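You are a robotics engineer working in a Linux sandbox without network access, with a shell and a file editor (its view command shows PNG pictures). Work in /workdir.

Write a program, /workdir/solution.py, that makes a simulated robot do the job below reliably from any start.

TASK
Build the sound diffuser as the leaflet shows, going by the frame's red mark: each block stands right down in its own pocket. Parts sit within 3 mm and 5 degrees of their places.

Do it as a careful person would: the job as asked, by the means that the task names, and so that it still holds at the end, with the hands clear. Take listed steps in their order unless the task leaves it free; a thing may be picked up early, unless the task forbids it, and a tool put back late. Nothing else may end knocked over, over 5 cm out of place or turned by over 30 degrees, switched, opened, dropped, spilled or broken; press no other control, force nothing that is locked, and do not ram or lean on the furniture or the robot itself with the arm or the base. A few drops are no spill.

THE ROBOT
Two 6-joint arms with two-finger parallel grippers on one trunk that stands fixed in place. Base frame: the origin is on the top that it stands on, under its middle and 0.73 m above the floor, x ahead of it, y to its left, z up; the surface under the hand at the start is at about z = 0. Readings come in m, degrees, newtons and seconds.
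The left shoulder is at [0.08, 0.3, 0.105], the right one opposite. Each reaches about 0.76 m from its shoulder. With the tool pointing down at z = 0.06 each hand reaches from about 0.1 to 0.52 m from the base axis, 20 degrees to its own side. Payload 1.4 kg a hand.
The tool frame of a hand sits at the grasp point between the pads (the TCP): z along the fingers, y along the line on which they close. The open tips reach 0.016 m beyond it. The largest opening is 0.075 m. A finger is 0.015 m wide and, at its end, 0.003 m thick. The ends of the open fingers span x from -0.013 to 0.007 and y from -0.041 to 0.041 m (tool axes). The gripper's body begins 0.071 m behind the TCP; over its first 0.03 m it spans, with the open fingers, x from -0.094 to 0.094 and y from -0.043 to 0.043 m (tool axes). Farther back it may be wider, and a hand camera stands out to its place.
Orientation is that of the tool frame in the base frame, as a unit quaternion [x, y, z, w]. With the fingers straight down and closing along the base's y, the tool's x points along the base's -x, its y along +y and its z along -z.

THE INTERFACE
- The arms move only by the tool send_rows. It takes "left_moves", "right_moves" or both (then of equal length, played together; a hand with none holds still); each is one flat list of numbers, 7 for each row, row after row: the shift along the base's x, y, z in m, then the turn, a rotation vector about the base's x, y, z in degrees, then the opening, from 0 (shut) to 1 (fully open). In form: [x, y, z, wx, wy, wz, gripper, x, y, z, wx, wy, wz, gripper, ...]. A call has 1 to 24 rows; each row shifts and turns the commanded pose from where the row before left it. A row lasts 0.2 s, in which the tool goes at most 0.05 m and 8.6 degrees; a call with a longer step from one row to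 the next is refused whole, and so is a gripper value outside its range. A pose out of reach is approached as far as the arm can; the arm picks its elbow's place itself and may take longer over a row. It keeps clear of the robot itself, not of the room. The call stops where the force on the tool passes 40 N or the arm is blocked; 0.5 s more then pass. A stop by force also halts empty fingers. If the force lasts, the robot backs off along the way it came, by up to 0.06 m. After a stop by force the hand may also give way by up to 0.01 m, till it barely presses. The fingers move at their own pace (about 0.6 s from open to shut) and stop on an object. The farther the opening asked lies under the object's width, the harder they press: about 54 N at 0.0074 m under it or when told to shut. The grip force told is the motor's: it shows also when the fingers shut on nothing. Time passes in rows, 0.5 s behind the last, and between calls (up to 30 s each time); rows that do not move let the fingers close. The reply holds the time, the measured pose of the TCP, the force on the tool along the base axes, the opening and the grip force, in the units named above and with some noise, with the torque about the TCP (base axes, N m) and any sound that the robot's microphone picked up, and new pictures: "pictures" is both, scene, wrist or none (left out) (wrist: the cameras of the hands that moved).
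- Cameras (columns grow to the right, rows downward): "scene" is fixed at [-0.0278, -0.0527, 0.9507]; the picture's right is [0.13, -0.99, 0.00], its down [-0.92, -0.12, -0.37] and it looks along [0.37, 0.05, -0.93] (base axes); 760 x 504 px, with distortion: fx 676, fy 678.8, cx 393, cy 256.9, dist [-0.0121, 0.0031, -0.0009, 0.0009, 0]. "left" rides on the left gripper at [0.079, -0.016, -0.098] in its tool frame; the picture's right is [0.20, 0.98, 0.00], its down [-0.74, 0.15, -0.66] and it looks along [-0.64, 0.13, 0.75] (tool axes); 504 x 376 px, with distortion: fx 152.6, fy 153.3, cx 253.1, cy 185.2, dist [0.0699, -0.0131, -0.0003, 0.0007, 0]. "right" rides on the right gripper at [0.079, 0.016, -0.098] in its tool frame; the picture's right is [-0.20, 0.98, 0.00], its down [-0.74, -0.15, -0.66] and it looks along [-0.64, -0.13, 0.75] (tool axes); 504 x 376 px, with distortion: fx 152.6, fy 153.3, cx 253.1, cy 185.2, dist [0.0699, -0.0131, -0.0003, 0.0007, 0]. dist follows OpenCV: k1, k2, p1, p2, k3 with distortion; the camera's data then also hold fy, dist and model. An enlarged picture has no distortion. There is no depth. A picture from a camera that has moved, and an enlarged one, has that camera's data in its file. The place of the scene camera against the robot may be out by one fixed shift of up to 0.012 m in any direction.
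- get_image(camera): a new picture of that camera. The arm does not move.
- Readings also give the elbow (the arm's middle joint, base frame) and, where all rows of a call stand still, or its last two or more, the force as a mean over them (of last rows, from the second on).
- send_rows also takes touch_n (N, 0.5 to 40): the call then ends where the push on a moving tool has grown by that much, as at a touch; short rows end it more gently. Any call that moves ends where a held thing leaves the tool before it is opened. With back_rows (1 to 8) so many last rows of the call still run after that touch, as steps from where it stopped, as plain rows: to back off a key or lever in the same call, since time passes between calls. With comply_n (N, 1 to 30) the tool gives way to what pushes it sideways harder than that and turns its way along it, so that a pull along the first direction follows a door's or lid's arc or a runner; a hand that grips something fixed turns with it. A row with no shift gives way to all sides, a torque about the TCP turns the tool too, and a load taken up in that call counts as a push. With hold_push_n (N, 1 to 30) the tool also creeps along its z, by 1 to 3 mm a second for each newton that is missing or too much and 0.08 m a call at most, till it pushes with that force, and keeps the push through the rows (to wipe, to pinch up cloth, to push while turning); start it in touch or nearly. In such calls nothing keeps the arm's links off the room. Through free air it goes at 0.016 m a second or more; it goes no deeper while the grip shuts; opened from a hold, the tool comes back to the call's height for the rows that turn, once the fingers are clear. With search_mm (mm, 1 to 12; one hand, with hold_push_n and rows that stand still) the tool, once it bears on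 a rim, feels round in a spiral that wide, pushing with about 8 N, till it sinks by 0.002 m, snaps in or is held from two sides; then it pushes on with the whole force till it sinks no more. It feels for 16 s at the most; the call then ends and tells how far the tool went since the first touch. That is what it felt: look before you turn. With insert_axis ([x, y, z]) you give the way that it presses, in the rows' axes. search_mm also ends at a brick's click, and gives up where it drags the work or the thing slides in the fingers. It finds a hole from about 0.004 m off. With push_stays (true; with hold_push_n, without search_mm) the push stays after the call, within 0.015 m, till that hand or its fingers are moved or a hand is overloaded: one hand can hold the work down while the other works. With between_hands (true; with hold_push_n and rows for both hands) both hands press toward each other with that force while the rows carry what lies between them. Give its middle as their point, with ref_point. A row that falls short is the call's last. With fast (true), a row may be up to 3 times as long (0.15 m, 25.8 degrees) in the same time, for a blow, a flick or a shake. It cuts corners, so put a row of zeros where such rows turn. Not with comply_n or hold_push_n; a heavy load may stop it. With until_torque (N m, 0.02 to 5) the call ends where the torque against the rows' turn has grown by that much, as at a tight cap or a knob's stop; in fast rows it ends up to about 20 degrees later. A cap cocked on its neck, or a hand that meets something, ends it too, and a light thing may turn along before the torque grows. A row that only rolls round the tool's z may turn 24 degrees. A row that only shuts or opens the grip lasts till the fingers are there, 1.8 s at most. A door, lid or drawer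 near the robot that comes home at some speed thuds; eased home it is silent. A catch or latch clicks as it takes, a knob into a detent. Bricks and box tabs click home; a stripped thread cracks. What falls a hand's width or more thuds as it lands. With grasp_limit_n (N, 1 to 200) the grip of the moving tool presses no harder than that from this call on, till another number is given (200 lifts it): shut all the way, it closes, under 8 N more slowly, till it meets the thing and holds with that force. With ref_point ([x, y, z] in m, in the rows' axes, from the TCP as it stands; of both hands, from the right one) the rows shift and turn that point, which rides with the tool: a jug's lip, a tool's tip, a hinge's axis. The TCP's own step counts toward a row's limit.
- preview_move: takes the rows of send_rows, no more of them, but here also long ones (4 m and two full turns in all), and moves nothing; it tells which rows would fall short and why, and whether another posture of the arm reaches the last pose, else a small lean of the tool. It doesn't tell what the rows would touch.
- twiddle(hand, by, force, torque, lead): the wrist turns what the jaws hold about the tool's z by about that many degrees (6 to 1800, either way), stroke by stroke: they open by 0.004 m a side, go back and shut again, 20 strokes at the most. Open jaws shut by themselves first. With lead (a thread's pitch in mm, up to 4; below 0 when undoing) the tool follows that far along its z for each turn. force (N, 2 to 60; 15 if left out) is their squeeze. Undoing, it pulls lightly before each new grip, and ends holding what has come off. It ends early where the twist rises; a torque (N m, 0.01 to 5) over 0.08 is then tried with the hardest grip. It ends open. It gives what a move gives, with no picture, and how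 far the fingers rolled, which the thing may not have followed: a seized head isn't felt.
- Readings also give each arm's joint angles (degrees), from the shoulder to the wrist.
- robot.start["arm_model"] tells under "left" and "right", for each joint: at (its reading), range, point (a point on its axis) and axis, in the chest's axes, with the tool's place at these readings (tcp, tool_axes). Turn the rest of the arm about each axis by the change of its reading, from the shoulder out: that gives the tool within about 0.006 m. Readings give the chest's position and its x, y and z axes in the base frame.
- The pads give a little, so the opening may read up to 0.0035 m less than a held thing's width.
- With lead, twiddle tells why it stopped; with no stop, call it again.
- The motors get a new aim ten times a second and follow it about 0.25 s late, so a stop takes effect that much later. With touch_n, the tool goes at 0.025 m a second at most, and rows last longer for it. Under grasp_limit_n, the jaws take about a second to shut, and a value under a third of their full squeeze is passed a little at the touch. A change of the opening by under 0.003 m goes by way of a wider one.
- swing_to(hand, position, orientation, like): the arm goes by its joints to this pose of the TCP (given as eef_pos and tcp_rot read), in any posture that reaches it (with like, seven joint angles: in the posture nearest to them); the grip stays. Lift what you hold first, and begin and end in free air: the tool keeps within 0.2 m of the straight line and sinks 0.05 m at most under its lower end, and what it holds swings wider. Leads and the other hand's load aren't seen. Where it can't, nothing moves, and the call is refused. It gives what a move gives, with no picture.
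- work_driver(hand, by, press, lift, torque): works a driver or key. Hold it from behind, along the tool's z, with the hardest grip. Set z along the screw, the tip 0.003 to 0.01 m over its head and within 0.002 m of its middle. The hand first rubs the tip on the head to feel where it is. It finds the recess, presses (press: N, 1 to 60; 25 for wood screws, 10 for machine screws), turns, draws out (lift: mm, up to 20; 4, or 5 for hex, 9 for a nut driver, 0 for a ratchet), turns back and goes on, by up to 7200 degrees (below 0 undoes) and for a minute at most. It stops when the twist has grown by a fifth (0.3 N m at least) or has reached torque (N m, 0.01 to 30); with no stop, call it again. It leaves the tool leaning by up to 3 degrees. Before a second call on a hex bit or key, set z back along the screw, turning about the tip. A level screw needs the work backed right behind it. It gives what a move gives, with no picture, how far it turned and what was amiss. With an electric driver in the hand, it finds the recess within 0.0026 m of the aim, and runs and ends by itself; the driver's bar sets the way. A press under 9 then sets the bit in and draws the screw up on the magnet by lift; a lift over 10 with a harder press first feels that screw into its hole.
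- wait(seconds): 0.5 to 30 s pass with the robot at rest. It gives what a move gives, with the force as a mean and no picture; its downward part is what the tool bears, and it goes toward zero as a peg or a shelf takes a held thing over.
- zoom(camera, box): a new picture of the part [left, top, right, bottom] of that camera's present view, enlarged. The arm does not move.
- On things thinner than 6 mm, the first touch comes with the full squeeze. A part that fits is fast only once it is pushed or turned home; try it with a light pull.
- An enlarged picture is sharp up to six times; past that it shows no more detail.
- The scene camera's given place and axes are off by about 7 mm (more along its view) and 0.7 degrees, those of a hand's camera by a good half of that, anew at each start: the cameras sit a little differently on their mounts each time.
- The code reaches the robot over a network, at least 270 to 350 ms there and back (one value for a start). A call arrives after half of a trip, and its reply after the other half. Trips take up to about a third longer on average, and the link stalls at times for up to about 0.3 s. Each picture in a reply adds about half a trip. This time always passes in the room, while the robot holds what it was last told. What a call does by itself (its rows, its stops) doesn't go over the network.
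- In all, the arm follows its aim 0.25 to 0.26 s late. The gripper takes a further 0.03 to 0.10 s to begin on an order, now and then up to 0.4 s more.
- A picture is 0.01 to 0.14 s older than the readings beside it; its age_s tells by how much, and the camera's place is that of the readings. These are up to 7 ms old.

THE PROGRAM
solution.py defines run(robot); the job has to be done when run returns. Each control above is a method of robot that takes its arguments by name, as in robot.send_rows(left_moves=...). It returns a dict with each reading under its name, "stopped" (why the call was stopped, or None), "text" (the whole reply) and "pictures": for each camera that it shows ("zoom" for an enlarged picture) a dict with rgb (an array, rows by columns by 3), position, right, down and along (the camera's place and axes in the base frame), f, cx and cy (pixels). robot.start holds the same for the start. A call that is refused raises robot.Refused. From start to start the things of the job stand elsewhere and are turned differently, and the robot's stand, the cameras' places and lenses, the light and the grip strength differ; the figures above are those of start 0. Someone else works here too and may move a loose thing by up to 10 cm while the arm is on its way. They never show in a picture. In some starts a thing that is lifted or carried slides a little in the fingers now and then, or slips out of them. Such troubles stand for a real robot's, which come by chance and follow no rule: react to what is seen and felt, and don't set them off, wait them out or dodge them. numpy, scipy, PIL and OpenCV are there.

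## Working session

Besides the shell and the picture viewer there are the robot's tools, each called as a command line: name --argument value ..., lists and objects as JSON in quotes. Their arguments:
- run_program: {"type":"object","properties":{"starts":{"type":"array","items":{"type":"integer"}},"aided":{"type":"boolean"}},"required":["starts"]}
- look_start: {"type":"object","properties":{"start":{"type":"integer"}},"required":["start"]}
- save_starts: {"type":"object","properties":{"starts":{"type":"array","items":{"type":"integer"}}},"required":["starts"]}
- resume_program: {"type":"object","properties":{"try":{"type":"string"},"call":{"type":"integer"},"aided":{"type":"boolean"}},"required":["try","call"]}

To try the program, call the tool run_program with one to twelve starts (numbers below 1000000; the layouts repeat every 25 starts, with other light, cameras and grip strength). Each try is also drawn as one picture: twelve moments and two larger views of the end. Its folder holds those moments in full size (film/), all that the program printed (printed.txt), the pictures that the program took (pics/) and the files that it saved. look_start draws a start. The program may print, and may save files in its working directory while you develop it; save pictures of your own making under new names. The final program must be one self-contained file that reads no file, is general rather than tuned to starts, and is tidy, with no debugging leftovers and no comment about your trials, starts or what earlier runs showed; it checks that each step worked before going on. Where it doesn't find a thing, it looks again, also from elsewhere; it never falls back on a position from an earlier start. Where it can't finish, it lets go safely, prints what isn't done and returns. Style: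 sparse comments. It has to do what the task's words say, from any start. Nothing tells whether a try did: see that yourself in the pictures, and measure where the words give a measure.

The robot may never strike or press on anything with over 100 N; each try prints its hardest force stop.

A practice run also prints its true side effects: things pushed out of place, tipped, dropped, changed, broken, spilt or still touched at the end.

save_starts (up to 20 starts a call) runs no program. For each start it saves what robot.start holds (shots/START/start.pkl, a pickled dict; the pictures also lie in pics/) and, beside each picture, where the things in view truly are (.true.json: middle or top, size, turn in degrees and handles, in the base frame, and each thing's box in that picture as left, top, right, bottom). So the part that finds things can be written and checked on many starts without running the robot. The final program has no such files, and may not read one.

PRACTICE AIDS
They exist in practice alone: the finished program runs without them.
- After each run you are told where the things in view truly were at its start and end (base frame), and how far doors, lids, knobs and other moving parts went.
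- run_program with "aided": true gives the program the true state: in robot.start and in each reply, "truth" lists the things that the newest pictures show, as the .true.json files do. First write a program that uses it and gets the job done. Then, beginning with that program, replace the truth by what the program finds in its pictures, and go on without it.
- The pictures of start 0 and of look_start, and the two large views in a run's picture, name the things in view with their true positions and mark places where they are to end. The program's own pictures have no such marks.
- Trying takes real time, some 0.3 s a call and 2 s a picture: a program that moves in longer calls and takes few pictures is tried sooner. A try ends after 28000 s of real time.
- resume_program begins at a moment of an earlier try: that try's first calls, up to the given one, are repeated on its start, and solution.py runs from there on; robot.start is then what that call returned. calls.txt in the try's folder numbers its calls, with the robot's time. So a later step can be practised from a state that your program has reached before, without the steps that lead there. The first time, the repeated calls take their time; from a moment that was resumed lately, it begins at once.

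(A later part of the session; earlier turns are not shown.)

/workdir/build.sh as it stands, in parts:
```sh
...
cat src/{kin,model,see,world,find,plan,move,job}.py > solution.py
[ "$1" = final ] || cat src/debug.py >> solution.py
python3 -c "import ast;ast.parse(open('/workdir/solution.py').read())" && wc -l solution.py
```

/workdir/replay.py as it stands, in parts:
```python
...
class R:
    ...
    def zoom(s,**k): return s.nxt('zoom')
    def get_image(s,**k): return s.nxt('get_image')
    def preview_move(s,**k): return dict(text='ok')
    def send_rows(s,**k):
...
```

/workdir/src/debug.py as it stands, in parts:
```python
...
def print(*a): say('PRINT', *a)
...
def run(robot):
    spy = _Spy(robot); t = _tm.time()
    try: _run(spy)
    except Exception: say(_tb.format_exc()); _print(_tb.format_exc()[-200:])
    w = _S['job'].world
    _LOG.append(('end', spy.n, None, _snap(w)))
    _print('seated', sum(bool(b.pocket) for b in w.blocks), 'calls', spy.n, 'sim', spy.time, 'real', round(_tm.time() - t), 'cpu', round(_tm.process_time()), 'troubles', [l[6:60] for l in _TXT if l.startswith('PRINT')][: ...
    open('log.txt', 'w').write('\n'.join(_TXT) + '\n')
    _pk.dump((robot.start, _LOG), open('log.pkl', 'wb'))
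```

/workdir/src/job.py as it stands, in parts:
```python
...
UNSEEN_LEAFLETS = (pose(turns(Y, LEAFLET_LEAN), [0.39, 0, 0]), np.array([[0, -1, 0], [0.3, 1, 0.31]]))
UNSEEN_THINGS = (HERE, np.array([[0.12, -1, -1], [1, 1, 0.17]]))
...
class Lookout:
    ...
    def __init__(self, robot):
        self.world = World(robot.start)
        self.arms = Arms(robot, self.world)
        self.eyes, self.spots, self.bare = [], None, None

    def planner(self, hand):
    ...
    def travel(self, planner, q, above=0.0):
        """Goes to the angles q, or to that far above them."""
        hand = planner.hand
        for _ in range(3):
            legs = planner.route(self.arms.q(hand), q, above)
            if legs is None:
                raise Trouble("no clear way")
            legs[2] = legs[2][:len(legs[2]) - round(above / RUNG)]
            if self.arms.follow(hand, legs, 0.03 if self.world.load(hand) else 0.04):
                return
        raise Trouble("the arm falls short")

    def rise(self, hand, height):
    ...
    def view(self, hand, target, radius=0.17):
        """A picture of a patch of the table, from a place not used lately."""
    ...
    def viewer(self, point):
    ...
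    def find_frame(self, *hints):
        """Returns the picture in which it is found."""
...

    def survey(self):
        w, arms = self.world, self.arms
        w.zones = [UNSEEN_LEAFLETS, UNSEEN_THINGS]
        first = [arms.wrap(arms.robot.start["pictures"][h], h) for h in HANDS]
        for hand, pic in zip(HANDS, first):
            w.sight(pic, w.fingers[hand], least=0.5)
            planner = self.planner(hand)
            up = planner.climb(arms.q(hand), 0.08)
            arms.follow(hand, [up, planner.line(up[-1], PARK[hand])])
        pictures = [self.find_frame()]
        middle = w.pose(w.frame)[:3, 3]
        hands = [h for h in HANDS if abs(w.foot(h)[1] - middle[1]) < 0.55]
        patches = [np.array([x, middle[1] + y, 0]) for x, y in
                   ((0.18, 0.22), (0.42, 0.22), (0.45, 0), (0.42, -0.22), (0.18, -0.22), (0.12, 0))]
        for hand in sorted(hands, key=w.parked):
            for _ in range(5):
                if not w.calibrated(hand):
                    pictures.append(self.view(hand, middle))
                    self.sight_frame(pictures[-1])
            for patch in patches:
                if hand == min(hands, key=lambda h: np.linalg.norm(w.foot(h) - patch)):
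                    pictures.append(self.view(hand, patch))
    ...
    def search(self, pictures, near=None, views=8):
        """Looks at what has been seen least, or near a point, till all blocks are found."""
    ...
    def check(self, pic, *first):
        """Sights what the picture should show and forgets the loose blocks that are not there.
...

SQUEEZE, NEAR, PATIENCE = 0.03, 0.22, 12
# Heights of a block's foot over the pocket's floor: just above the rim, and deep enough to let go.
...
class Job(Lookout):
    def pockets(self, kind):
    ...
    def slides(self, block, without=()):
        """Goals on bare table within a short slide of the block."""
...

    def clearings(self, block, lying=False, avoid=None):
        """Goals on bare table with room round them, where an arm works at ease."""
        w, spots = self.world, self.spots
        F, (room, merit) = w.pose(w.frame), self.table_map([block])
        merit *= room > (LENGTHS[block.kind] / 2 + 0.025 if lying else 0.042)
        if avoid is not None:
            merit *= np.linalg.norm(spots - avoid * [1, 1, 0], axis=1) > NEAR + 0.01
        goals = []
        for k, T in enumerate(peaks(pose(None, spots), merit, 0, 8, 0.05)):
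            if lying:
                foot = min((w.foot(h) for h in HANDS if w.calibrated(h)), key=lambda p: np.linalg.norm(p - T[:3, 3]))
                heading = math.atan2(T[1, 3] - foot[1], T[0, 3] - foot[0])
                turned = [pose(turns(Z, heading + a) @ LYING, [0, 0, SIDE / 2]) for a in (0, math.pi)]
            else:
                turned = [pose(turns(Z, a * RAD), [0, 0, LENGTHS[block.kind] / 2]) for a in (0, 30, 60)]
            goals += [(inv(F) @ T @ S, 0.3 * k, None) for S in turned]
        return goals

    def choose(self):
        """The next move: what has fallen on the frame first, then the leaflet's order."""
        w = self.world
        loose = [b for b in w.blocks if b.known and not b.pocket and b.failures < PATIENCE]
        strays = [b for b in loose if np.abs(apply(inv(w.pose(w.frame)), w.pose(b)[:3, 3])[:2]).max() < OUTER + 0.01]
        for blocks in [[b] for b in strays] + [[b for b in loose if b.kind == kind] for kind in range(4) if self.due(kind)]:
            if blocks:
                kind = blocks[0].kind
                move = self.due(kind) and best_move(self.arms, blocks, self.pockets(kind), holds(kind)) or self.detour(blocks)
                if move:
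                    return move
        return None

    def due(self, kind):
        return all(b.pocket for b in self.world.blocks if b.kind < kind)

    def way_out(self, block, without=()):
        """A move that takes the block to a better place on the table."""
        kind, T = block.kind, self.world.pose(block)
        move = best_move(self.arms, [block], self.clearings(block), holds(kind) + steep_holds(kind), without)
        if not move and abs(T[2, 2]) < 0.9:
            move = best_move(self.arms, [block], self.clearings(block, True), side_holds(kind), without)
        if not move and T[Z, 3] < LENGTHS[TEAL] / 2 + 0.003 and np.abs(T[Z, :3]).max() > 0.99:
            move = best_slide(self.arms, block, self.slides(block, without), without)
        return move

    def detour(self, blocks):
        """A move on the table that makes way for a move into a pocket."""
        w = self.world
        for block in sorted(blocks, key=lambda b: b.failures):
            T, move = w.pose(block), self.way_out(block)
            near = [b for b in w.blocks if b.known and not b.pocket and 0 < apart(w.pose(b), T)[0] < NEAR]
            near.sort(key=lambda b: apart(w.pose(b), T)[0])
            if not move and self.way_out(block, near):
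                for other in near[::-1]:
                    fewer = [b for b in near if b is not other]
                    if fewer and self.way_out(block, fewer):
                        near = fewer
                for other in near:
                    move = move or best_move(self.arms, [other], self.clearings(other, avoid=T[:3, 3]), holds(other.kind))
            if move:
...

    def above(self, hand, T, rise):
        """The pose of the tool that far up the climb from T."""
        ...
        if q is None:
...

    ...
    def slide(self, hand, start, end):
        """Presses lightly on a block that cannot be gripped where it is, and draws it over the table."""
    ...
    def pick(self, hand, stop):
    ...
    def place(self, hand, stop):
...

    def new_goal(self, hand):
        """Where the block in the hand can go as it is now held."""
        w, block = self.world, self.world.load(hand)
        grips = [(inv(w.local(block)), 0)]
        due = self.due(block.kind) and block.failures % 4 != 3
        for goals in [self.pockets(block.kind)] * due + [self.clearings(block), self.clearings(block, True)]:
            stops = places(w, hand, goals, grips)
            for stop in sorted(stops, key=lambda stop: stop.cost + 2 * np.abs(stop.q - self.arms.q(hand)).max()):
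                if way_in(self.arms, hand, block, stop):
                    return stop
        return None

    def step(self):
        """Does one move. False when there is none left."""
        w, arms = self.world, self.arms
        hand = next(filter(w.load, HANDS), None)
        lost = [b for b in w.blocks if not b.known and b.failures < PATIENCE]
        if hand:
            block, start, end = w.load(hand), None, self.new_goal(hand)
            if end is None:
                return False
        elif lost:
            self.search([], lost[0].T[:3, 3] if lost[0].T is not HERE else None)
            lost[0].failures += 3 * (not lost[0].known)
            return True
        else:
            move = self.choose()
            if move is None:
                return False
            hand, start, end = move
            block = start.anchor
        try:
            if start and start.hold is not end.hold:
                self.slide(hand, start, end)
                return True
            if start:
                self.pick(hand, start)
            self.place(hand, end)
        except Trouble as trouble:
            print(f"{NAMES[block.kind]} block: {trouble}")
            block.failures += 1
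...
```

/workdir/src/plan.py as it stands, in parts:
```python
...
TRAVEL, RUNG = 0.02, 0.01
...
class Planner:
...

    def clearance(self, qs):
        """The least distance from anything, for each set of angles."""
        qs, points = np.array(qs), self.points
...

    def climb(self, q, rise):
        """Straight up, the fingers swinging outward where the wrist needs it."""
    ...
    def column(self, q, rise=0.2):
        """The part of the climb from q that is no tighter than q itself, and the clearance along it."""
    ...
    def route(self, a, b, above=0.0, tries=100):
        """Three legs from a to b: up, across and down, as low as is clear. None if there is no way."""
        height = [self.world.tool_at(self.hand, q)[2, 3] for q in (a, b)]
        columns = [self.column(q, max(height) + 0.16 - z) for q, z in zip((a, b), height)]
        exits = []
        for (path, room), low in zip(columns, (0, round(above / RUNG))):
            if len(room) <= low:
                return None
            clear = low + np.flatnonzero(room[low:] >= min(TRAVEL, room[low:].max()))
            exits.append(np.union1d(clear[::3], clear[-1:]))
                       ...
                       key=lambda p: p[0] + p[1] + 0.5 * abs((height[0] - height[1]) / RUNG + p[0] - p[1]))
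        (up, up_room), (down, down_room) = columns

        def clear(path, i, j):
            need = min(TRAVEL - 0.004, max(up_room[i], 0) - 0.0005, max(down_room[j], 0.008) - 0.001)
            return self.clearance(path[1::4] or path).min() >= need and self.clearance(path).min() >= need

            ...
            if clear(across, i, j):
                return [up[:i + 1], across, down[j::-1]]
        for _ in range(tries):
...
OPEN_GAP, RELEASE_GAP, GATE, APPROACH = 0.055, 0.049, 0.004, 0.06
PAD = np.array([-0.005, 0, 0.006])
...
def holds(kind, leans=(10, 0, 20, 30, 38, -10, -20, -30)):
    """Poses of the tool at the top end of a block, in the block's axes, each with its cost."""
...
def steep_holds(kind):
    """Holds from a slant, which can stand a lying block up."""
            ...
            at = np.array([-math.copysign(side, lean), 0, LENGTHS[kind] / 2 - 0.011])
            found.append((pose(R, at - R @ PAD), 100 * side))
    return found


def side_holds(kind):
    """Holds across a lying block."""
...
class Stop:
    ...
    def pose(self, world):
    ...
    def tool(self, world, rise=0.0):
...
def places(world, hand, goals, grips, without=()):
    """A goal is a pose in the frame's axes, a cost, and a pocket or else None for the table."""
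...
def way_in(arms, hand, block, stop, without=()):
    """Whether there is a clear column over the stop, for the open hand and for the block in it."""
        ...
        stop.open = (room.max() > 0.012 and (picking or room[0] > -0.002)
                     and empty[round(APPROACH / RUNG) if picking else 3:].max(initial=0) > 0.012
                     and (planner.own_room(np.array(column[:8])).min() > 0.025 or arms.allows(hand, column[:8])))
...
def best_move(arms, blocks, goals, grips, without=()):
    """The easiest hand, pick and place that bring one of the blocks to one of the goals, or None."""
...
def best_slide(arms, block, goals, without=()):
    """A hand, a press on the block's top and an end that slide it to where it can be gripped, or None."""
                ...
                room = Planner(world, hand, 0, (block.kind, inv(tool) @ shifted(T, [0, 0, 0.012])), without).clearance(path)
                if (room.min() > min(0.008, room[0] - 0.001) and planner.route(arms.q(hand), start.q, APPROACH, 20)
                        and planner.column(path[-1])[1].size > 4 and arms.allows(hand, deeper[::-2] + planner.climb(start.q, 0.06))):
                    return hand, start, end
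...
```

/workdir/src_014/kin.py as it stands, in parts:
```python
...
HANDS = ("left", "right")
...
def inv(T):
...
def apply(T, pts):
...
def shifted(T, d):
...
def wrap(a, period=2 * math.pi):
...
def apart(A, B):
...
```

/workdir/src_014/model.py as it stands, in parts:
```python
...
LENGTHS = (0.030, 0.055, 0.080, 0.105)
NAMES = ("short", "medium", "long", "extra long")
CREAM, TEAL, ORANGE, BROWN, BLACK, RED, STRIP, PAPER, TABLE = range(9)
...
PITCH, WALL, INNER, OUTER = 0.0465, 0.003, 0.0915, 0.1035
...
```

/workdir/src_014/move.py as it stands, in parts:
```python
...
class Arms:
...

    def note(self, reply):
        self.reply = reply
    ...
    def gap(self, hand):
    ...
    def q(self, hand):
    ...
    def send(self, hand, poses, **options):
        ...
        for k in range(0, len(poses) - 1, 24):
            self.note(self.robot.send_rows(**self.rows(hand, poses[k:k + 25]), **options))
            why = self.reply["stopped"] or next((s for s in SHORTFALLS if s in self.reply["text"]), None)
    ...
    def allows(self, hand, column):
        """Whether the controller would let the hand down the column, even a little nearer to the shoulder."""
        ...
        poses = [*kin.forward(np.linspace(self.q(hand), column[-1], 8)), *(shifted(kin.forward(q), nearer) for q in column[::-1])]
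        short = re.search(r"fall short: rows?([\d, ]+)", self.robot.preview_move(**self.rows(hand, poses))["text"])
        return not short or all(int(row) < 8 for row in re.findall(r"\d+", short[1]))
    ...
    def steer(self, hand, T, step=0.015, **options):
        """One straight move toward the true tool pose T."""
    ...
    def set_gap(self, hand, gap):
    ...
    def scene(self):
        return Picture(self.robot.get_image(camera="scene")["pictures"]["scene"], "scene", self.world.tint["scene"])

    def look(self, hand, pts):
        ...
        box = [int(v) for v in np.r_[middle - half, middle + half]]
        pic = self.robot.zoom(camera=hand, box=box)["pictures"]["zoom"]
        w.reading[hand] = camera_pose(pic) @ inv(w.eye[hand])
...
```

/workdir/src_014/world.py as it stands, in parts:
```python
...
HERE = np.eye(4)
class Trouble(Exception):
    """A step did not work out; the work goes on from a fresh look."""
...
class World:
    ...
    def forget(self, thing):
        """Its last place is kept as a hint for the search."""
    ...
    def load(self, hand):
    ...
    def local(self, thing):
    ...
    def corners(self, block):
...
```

```bash
cd /workdir && python3 - <<'E'
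p=open('src/plan.py').read()
p=p.replace('''        exits = []
        for (path, room), low in zip(columns, (0, round(above / RUNG))):
            if len(room) <= low:
                return None
''','''        (up, up_room), (down, down_room) = columns
        exits, last = [], min(round(above / RUNG), len(down) - 1)
        for room, low in ((up_room, 0), (down_room, last)):
''')
p=p.replace('''        (up, up_room), (down, down_room) = columns

        def clear''','''
        def clear''')
p=p.replace("down[j::-1]]","down[last:j + 1][::-1]]")
p=p.replace('''"""Three legs from a to b: up, across and down, as low as is clear. None if there is no way."""''','''"""Three legs from a to b, or to that far above it: up, across and down. None if there is no way."""''')
p=p.replace("empty[round(APPROACH / RUNG) if picking else 3:].max(initial=0)","empty[3:].max(initial=0)")
p=p.replace('''                if (room.min() > min(0.008, room[0] - 0.001) and planner.route(arms.q(hand), start.q, APPROACH, 20)
                        and planner.column(path[-1])[1].size > 4 and arms.allows(hand, deeper[::-2] + planner.climb(start.q, 0.06))):''','''                columns = [planner.column(path[k], APPROACH)[0] for k in (0, -1)]
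                if (room.min() > min(0.008, room[0] - 0.001) and min(map(len, columns)) > 4
                        and planner.route(arms.q(hand), start.q, APPROACH, 20) and arms.allows(hand, deeper[::-2] + columns[0])):''')
open('src/plan.py','w').write(p)
j=open('src/job.py').read()
j=j.replace("            legs[2] = legs[2][:len(legs[2]) - round(above / RUNG)]\n","")
open('src/job.py','w').write(j)
E
grep -n -A32 'def route' src/plan.py; python3 t54.py | cut -c1-150 | grep slide; ./build.sh
```

```text
97:    def route(self, a, b, above=0.0, tries=100):
98-        """Three legs from a to b, or to that far above it: up, across and down. None if there is no way."""
99-        height = [self.world.tool_at(self.hand, q)[2, 3] for q in (a, b)]
100-        columns = [self.column(q, max(height) + 0.16 - z) for q, z in zip((a, b), height)]
101-        (up, up_room), (down, down_room) = columns
102-        exits, last = [], min(round(above / RUNG), len(down) - 1)
103-        for room, low in ((up_room, 0), (down_room, last)):
104-            clear = low + np.flatnonzero(room[low:] >= min(TRAVEL, room[low:].max()))
105-            exits.append(np.union1d(clear[::3], clear[-1:]))
106-        pairs = sorted(((i, j) for i in exits[0] for j in exits[1]),
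107-                       key=lambda p: p[0] + p[1] + 0.5 * abs((height[0] - height[1]) / RUNG + p[0] - p[1]))
108-
109-        def clear(path, i, j):
110-            need = min(TRAVEL - 0.004, max(up_room[i], 0) - 0.0005, max(down_room[j], 0.008) - 0.001)
111-            return self.clearance(path[1::4] or path).min() >= need and self.clearance(path).min() >= need
112-
113-        for i, j in pairs:
114-            across = self.line(up[i], down[j])
115-            if clear(across, i, j):
116-                return [up[:i + 1], across, down[last:j + 1][::-1]]
117-        for _ in range(tries):
118-            i, j = pairs[RANDOM.integers(len(pairs))]
119-            via = (up[i] + down[j]) / 2 + RANDOM.normal(size=6) * [0.2, 0.3, 0.3, 0.3, 0.25, 0.5]
120-            via[1] -= 0.25
121-            if self.kin.room(via) > 2 * RAD and self.clearance([via])[0] >= TRAVEL:
122-                across = self.line(up[i], via) + self.line(via, down[j])[1:]
123-                if clear(across, i, j):
124-                    return [up[:i + 1], across, down[last:j + 1][::-1]]
125-        return None
126-
127-    def viewpoints(self, target, radius, earlier):
128-        """Angles from which the hand's camera has a good view of a patch of the table, the best first."""
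129-        qs = RANDOM.uniform(np.array([-125, -45, 45, 30, -50, -112]) * RAD,
3 left b0 [553. 278.  15.] -> [430. 241.  15.] slide [-3. 26. 99. 21. 11. 72.] tool z [ 0.54 -0.23 -0.81] room [0.015] 0.3 s
11 left b0 [566. 194.  15.] -> [450. 163.  15.] slide [-20.  35.  85.  22. -35. -40.] tool z [ 0.65  0.38 -0.66] room [0.015] 0.3 s
14 left b1 [544. 249.  15.] -> [430. 193.  15.] slide [-14.  30.  94.  28. -12.  79.] tool z [ 0.5   0.12 -0.86] room [0.022] 0.3 s
22 left b0 [580. 241.  15.] -> [450. 215.  15.] slide [-13.  34.  89.  19. -30. -33.] tool z [ 0.65  0.38 -0.66] room [0.011] 0.3 s
0 left b5 [162. 287.  28.] -> [190. 244.  28.] slide [-13. -28. 138.  74. -17. -39.] tool z [-0.02  0.28 -0.96] room [0.025] 0.6 s
2 left b5 [140. 280.  28.] -> [150. 220.  28.] slide [-24. -34. 140.  74. -16. -36.] tool z [ 0.05  0.28 -0.96] room [0.017] 1.2 s
12 left b3 [ 58. -79.  15.] -> [ 90. -44.  15.] slide [-74.  21. 105.  46.  24. -75.] tool z [-0.36 -0.24 -0.9 ] room [0.018] 4.2 s
1956 solution.py
```

```bash
cd /workdir && python3 - <<'E'
j=open('src/job.py').read()
old=j[j.index("    def choose("):j.index("    def above(")]
new='''    def choose(self):
        """The next move: what has fallen on the frame first, then the leaflet's order."""
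        w = self.world
        loose = [b for b in w.blocks if b.known and not b.pocket and b.failures < PATIENCE]
        strays = [b for b in loose if np.abs(apply(inv(w.pose(w.frame)), w.pose(b)[:3, 3])[:2]).max() < OUTER + 0.01]
        for blocks in [[b] for b in strays] + [[b for b in loose if b.kind == kind] for kind in range(4) if self.due(kind)]:
            move = blocks and (self.way_home(blocks) or self.detour(blocks))
            if move:
                return move
        return None

    def due(self, kind):
        return all(b.pocket for b in self.world.blocks if b.kind < kind)

    def way_home(self, blocks, without=()):
        """A move that takes one of the blocks into a pocket."""
        kind = blocks[0].kind
        return self.due(kind) and best_move(self.arms, blocks, self.pockets(kind), holds(kind), without)

    def way_out(self, block, without=()):
        """A move that takes the block to a better place on the table."""
        kind, T = block.kind, self.world.pose(block)
        move = best_move(self.arms, [block], self.clearings(block), holds(kind) + steep_holds(kind), without)
        if not move and abs(T[2, 2]) < 0.9:
            move = best_move(self.arms, [block], self.clearings(block, True), side_holds(kind), without)
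        if not move and T[Z, 3] < LENGTHS[TEAL] / 2 + 0.003 and np.abs(T[Z, :3]).max() > 0.99:
            move = best_slide(self.arms, block, self.slides(block, without), without)
        return move

    def make_room(self, block, thing, way):
        """A move that takes away one of the loose blocks round the thing that bar the way."""
        w, T = self.world, self.world.pose(thing)
        near = [b for b in w.blocks if b.known and not b.pocket and b is not block and apart(w.pose(b), T)[0] < NEAR]
        near.sort(key=lambda b: apart(w.pose(b), T)[0])
        if not near or not way(near):
            return None
        for other in near[::-1]:
            fewer = [b for b in near if b is not other]
            if fewer and way(fewer):
                near = fewer
        moves = (best_move(self.arms, [b], self.clearings(b, avoid=T[:3, 3], away=away), holds(b.kind) + steep_holds(b.kind))
                 for away in (NEAR, NEAR / 2) for b in near)
        return next(filter(None, moves), None)

    def detour(self, blocks):
        """A move on the table that makes way for a move into a pocket."""
        for block in sorted(blocks, key=lambda b: b.failures):
            move = block.failures > 1 and self.make_room(block, self.world.frame, lambda others: self.way_home([block], others))
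            move = move or self.way_out(block) or self.make_room(block, block, lambda others: self.way_out(block, others))
            if move:
                block.failures += 1
                return move
        return None

'''
j=j.replace(old,new)
j=j.replace("def clearings(self, block, lying=False, avoid=None):","def clearings(self, block, lying=False, avoid=None, away=0.03):")
j=j.replace('''        if avoid is not None:
            merit *= np.linalg.norm(spots - avoid * [1, 1, 0], axis=1) > NEAR + 0.01
''','''        if avoid is not None:
            merit *= np.linalg.norm(spots - avoid * [1, 1, 0], axis=1) > away
            merit *= np.linalg.norm(spots - w.pose(block)[:3, 3] * [1, 1, 0], axis=1) > 0.06
''').replace("avoid=None, away=0.03","avoid=None, away=0")
old=j[j.index("    def new_goal("):]
new='''    def new_goal(self, hand):
        """Where the block in the hand can go as it is now held."""
        w, block = self.world, self.world.load(hand)
        grips = [(inv(w.local(block)), 0)]
        due = self.due(block.kind) and block.failures % 4 != 3 and block.failures < PATIENCE
        for goals in [self.pockets(block.kind)] * due + [self.clearings(block), self.clearings(block, True)]:
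            stops = places(w, hand, goals, grips)
            for stop in sorted(stops, key=lambda stop: stop.cost + 2 * np.abs(stop.q - self.arms.q(hand)).max()):
                if way_in(self.arms, hand, block, stop):
                    return stop
        return None

    def let_go(self, hand):
        """Lowers the block onto whatever is under it."""
        w, block = self.world, self.world.load(hand)
        try:
            self.arms.steer(hand, shifted(w.tool(hand), [0, 0, -w.corners(block)[:, Z].min()]), touch_n=4)
        finally:
            self.arms.set_gap(hand, OPEN_GAP)
            w.forget(block)
        self.rise(hand, 0.08)

    def carry_out(self, hand, start, end):
        """Makes a move, or goes on with the block that the hand holds."""
        w, arms = self.world, self.arms
        block = start.anchor if start else w.load(hand)
        try:
            if start and start.hold is not end.hold:
                return self.slide(hand, start, end)
            if start:
                self.pick(hand, start)
            self.place(hand, end)
        except Trouble as trouble:
            print(f"{NAMES[block.kind]} block: {trouble}")
            block.failures += 1
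            w.mishaps[hand].append((end if w.load(hand) or not start else start).q)
            if w.load(hand) and arms.gap(hand) < 0.036:
                w.forget(block)
            if not w.load(hand):
                arms.set_gap(hand, max(arms.grip[hand], OPEN_GAP))
                self.rise(hand, min(0.06, 0.19 - w.tool(hand)[Z, 3]))

    def inspect(self):
        """Looks the finished diffuser over. True if every block still stands in its pocket."""
        w = self.world
        for _ in range(2):
            middle = w.pose(w.frame)[:3, 3]
            pic = self.view(self.viewer(middle), middle, 0.12)
            if self.check(pic):
                self.check(pic, *(b for b in w.blocks if b.pocket))
            else:
                self.find_frame(middle)
        return all(b.pocket for b in w.blocks)

    def step(self):
        """Does the next thing. False when there is none left."""
        w = self.world
        hand = next(filter(w.load, HANDS), None)
        lost = [b for b in w.blocks if not b.known and b.failures < PATIENCE]
        if hand:
            end = w.load(hand).failures < PATIENCE + 3 and self.new_goal(hand)
            if end:
                self.carry_out(hand, None, end)
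            else:
                self.let_go(hand)
        elif lost:
            lost[0].failures += 2
            self.search([], lost[0].T[:3, 3] if lost[0].T is not HERE else None)
        elif all(b.pocket for b in w.blocks):
            return not self.inspect()
        else:
            move = self.choose()
            if move is None:
                return False
            self.carry_out(*move)
        return True

    def attempt(self, action, *args):
        """False only where the action says that it has nothing more to do."""
        try:
            return action(*args) is not False
        except Trouble as trouble:
            print(trouble)
            return True

    def work(self):
        w = self.world
        self.attempt(self.survey)
        for left in range(STEPS * (self.bare is not None), 0, -1):
            if left == 5:
                for block in w.blocks:
                    block.failures = PATIENCE
            if not self.attempt(self.step):
                break
        for hand in HANDS * 2:
            self.attempt(self.park, hand)
        missing = [NAMES[b.kind] for b in w.blocks if not b.pocket]
        print("Not in their pockets: " + ", ".join(missing) if missing else "All sixteen blocks stand in their pockets.")


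def run(robot):
    Job(robot).work()
'''
j=j.replace(old,new).replace("SQUEEZE, NEAR, PATIENCE = 0.03, 0.22, 12","SQUEEZE, NEAR, PATIENCE, STEPS = 0.03, 0.22, 16, 90")
open('src/job.py','w').write(j)
m=open('src/move.py').read()
m=m.replace('''    def note(self, reply):''','''    def call(self, control, **arguments):
        try:
            return getattr(self.robot, control)(**arguments)
        except self.robot.Refused as why:
            raise Trouble(f"refused: {why}")

    def note(self, reply):''')
m=m.replace("self.robot.send_rows(**",'self.call("send_rows", **').replace("self.robot.preview_move(**",'self.call("preview_move", **').replace('self.robot.get_image(camera','self.call("get_image", camera').replace('self.robot.zoom(camera','self.call("zoom", camera')
open('src/move.py','w').write(m)
E
python3 t54.py | cut -c1-100 ; ./build.sh
```

```text
3 left b15 [450. 192.  53.] -> [170.  41.  52.]  [-14.  30.  71.  70.  -5. -30.] tool z [ 0.17  0.04
3 left b12 [398. 283.  52.] -> [190. 161.  52.]  [ -2.  15.  92.  63.  -3. -16.] tool z [ 0.17  0.04
3 left b0 [553. 278.  15.] -> [430. 241.  15.] slide [-3. 26. 99. 21. 11. 72.] tool z [ 0.54 -0.23 -
3 left b0 [430. 241.  15.] -> (2, 0)  [ -7.  35.  80.  65.   0. -12.] tool z [ 0.  0. -1.] room [0.0
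11 right b15 [457.  70.  53.] -> [130. -17.  52.]  [47. 30. 82. 23. 16. 13.] tool z [ 0.64  0.32 -0.
11 left b0 [566. 194.  15.] -> [450. 163.  15.] slide [-20.  35.  85.  22. -35. -40.] tool z [ 0.65 
11 left b0 [450. 163.  15.] -> [390. 103.  15.]  [-24.  41.  70.  68.   1.  44.] tool z [ 0.  0. -1.
11 right b0 [390. 103.  15.] -> (1, 3)  [53. 58. 38. 71. 17. 49.] tool z [ 0.34 -0.   -0.94] room [0
14 left b14 [438. 229.  53.] -> [150.  13.  53.]  [-10.  25.  79.  67.  -3. -26.] tool z [ 0.17  0.0
14 left b13 [458. 158.  53.] -> [ 90. -67.  53.]  [-19.  34.  65.  71.  -0. -12.] tool z [ 0.17 -0.0
14 left b1 [544. 249.  15.] -> [430. 193.  15.] slide [-14.  30.  94.  28. -12.  79.] tool z [ 0.5  
14 left b1 [430. 193.  15.] -> (3, 2)  [-15.  36.  78.  66.   2.  -6.] tool z [ 0. -0. -1.] room [0.
22 left b14 [466. 168.  53.] -> [150.  15.  52.]  [-17.  35.  64.  73.  -2. -19.] tool z [ 0.17  0. 
22 left b12 [377. 232.  52.] -> [170. -85.  52.]  [-12.  11.  98.  63.   4.  15.] tool z [ 0.15 -0.0
22 left b0 [580. 241.  15.] -> [450. 215.  15.] slide [-13.  34.  89.  19. -30. -33.] tool z [ 0.65 
22 left b0 [450. 215.  15.] -> (0, 1)  [-11.  29.  88.  57.  -6. -45.] tool z [ 0.14  0.1  -0.98] ro
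0 left b5 [162. 287.  28.] -> [190. 244.  28.] slide [-13. -28. 138.  74. -17. -39.] tool z [-0.02  
0 left b5 [190. 244.  28.] -> (3, 0)  [-21. -30. 142.  67. -11. -84.] tool z [ 0.07  0.16 -0.98] roo
2 left b5 [140. 280.  28.] -> [150. 220.  28.] slide [-24. -34. 140.  74. -16. -36.] tool z [ 0.05  
2 left b5 [150. 220.  28.] -> (3, 0)  [-41. -38. 145.  63.  -8. -50.] tool z [ 0.17  0.04 -0.98] roo
12 left b3 [ 58. -79.  15.] -> [ 90. -44.  15.] slide [-74.  21. 105.  46.  24. -75.] tool z [-0.36 
12 right b3 [ 90. -44.  15.] -> (3, 2)  [ 76.   3. 122.  53.  -3.  65.] tool z [-0. -0. -1.] room [0
2011 solution.py
```

```bash
cd /workdir && python3 - <<'E'
p=open('src/plan.py').read()
p=p.replace("at - R @ PAD), 100 * side))","at - R @ PAD), 2 + 100 * side))")
open('src/plan.py','w').write(p)
j=open('src/job.py').read()
j=j.replace('''    def survey(self):
        w, arms = self.world, self.arms
        w.zones = [UNSEEN_LEAFLETS, UNSEEN_THINGS]
        first = [arms.wrap(arms.robot.start["pictures"][h], h) for h in HANDS]
        for hand, pic in zip(HANDS, first):
''','''    def raise_hands(self):
        w, arms = self.world, self.arms
        for hand, pic in zip(HANDS, self.first):
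''')
j=j.replace('''PARK[hand])])
        pictures = [self.find_frame()]
''','''PARK[hand])])

    def survey(self):
        w, first = self.world, self.first
        pictures = [self.find_frame()]
''')
j=j.replace('''        self.eyes, self.spots, self.bare = [], None, None
''','''        self.first = [self.arms.wrap(robot.start["pictures"][h], h) for h in HANDS]
        self.world.zones = [UNSEEN_LEAFLETS, UNSEEN_THINGS]
        self.eyes, self.spots, self.bare = [], None, None
''')
j=j.replace('''        self.attempt(self.survey)
''','''        self.attempt(self.raise_hands)
        for _ in range(3):
            if self.bare is None:
                self.attempt(self.survey)
''')
open('src/job.py','w').write(j)
d=open('src/debug.py').read()
d=d.replace("[l[6:60] for l in _TXT if l.startswith('PRINT')][:5]","[l[6:60] for l in _TXT if l.startswith('PRINT') and 'sixteen' not in l][:5]")
open('src/debug.py','w').write(d)
E
./build.sh
```

```text
2017 solution.py
```

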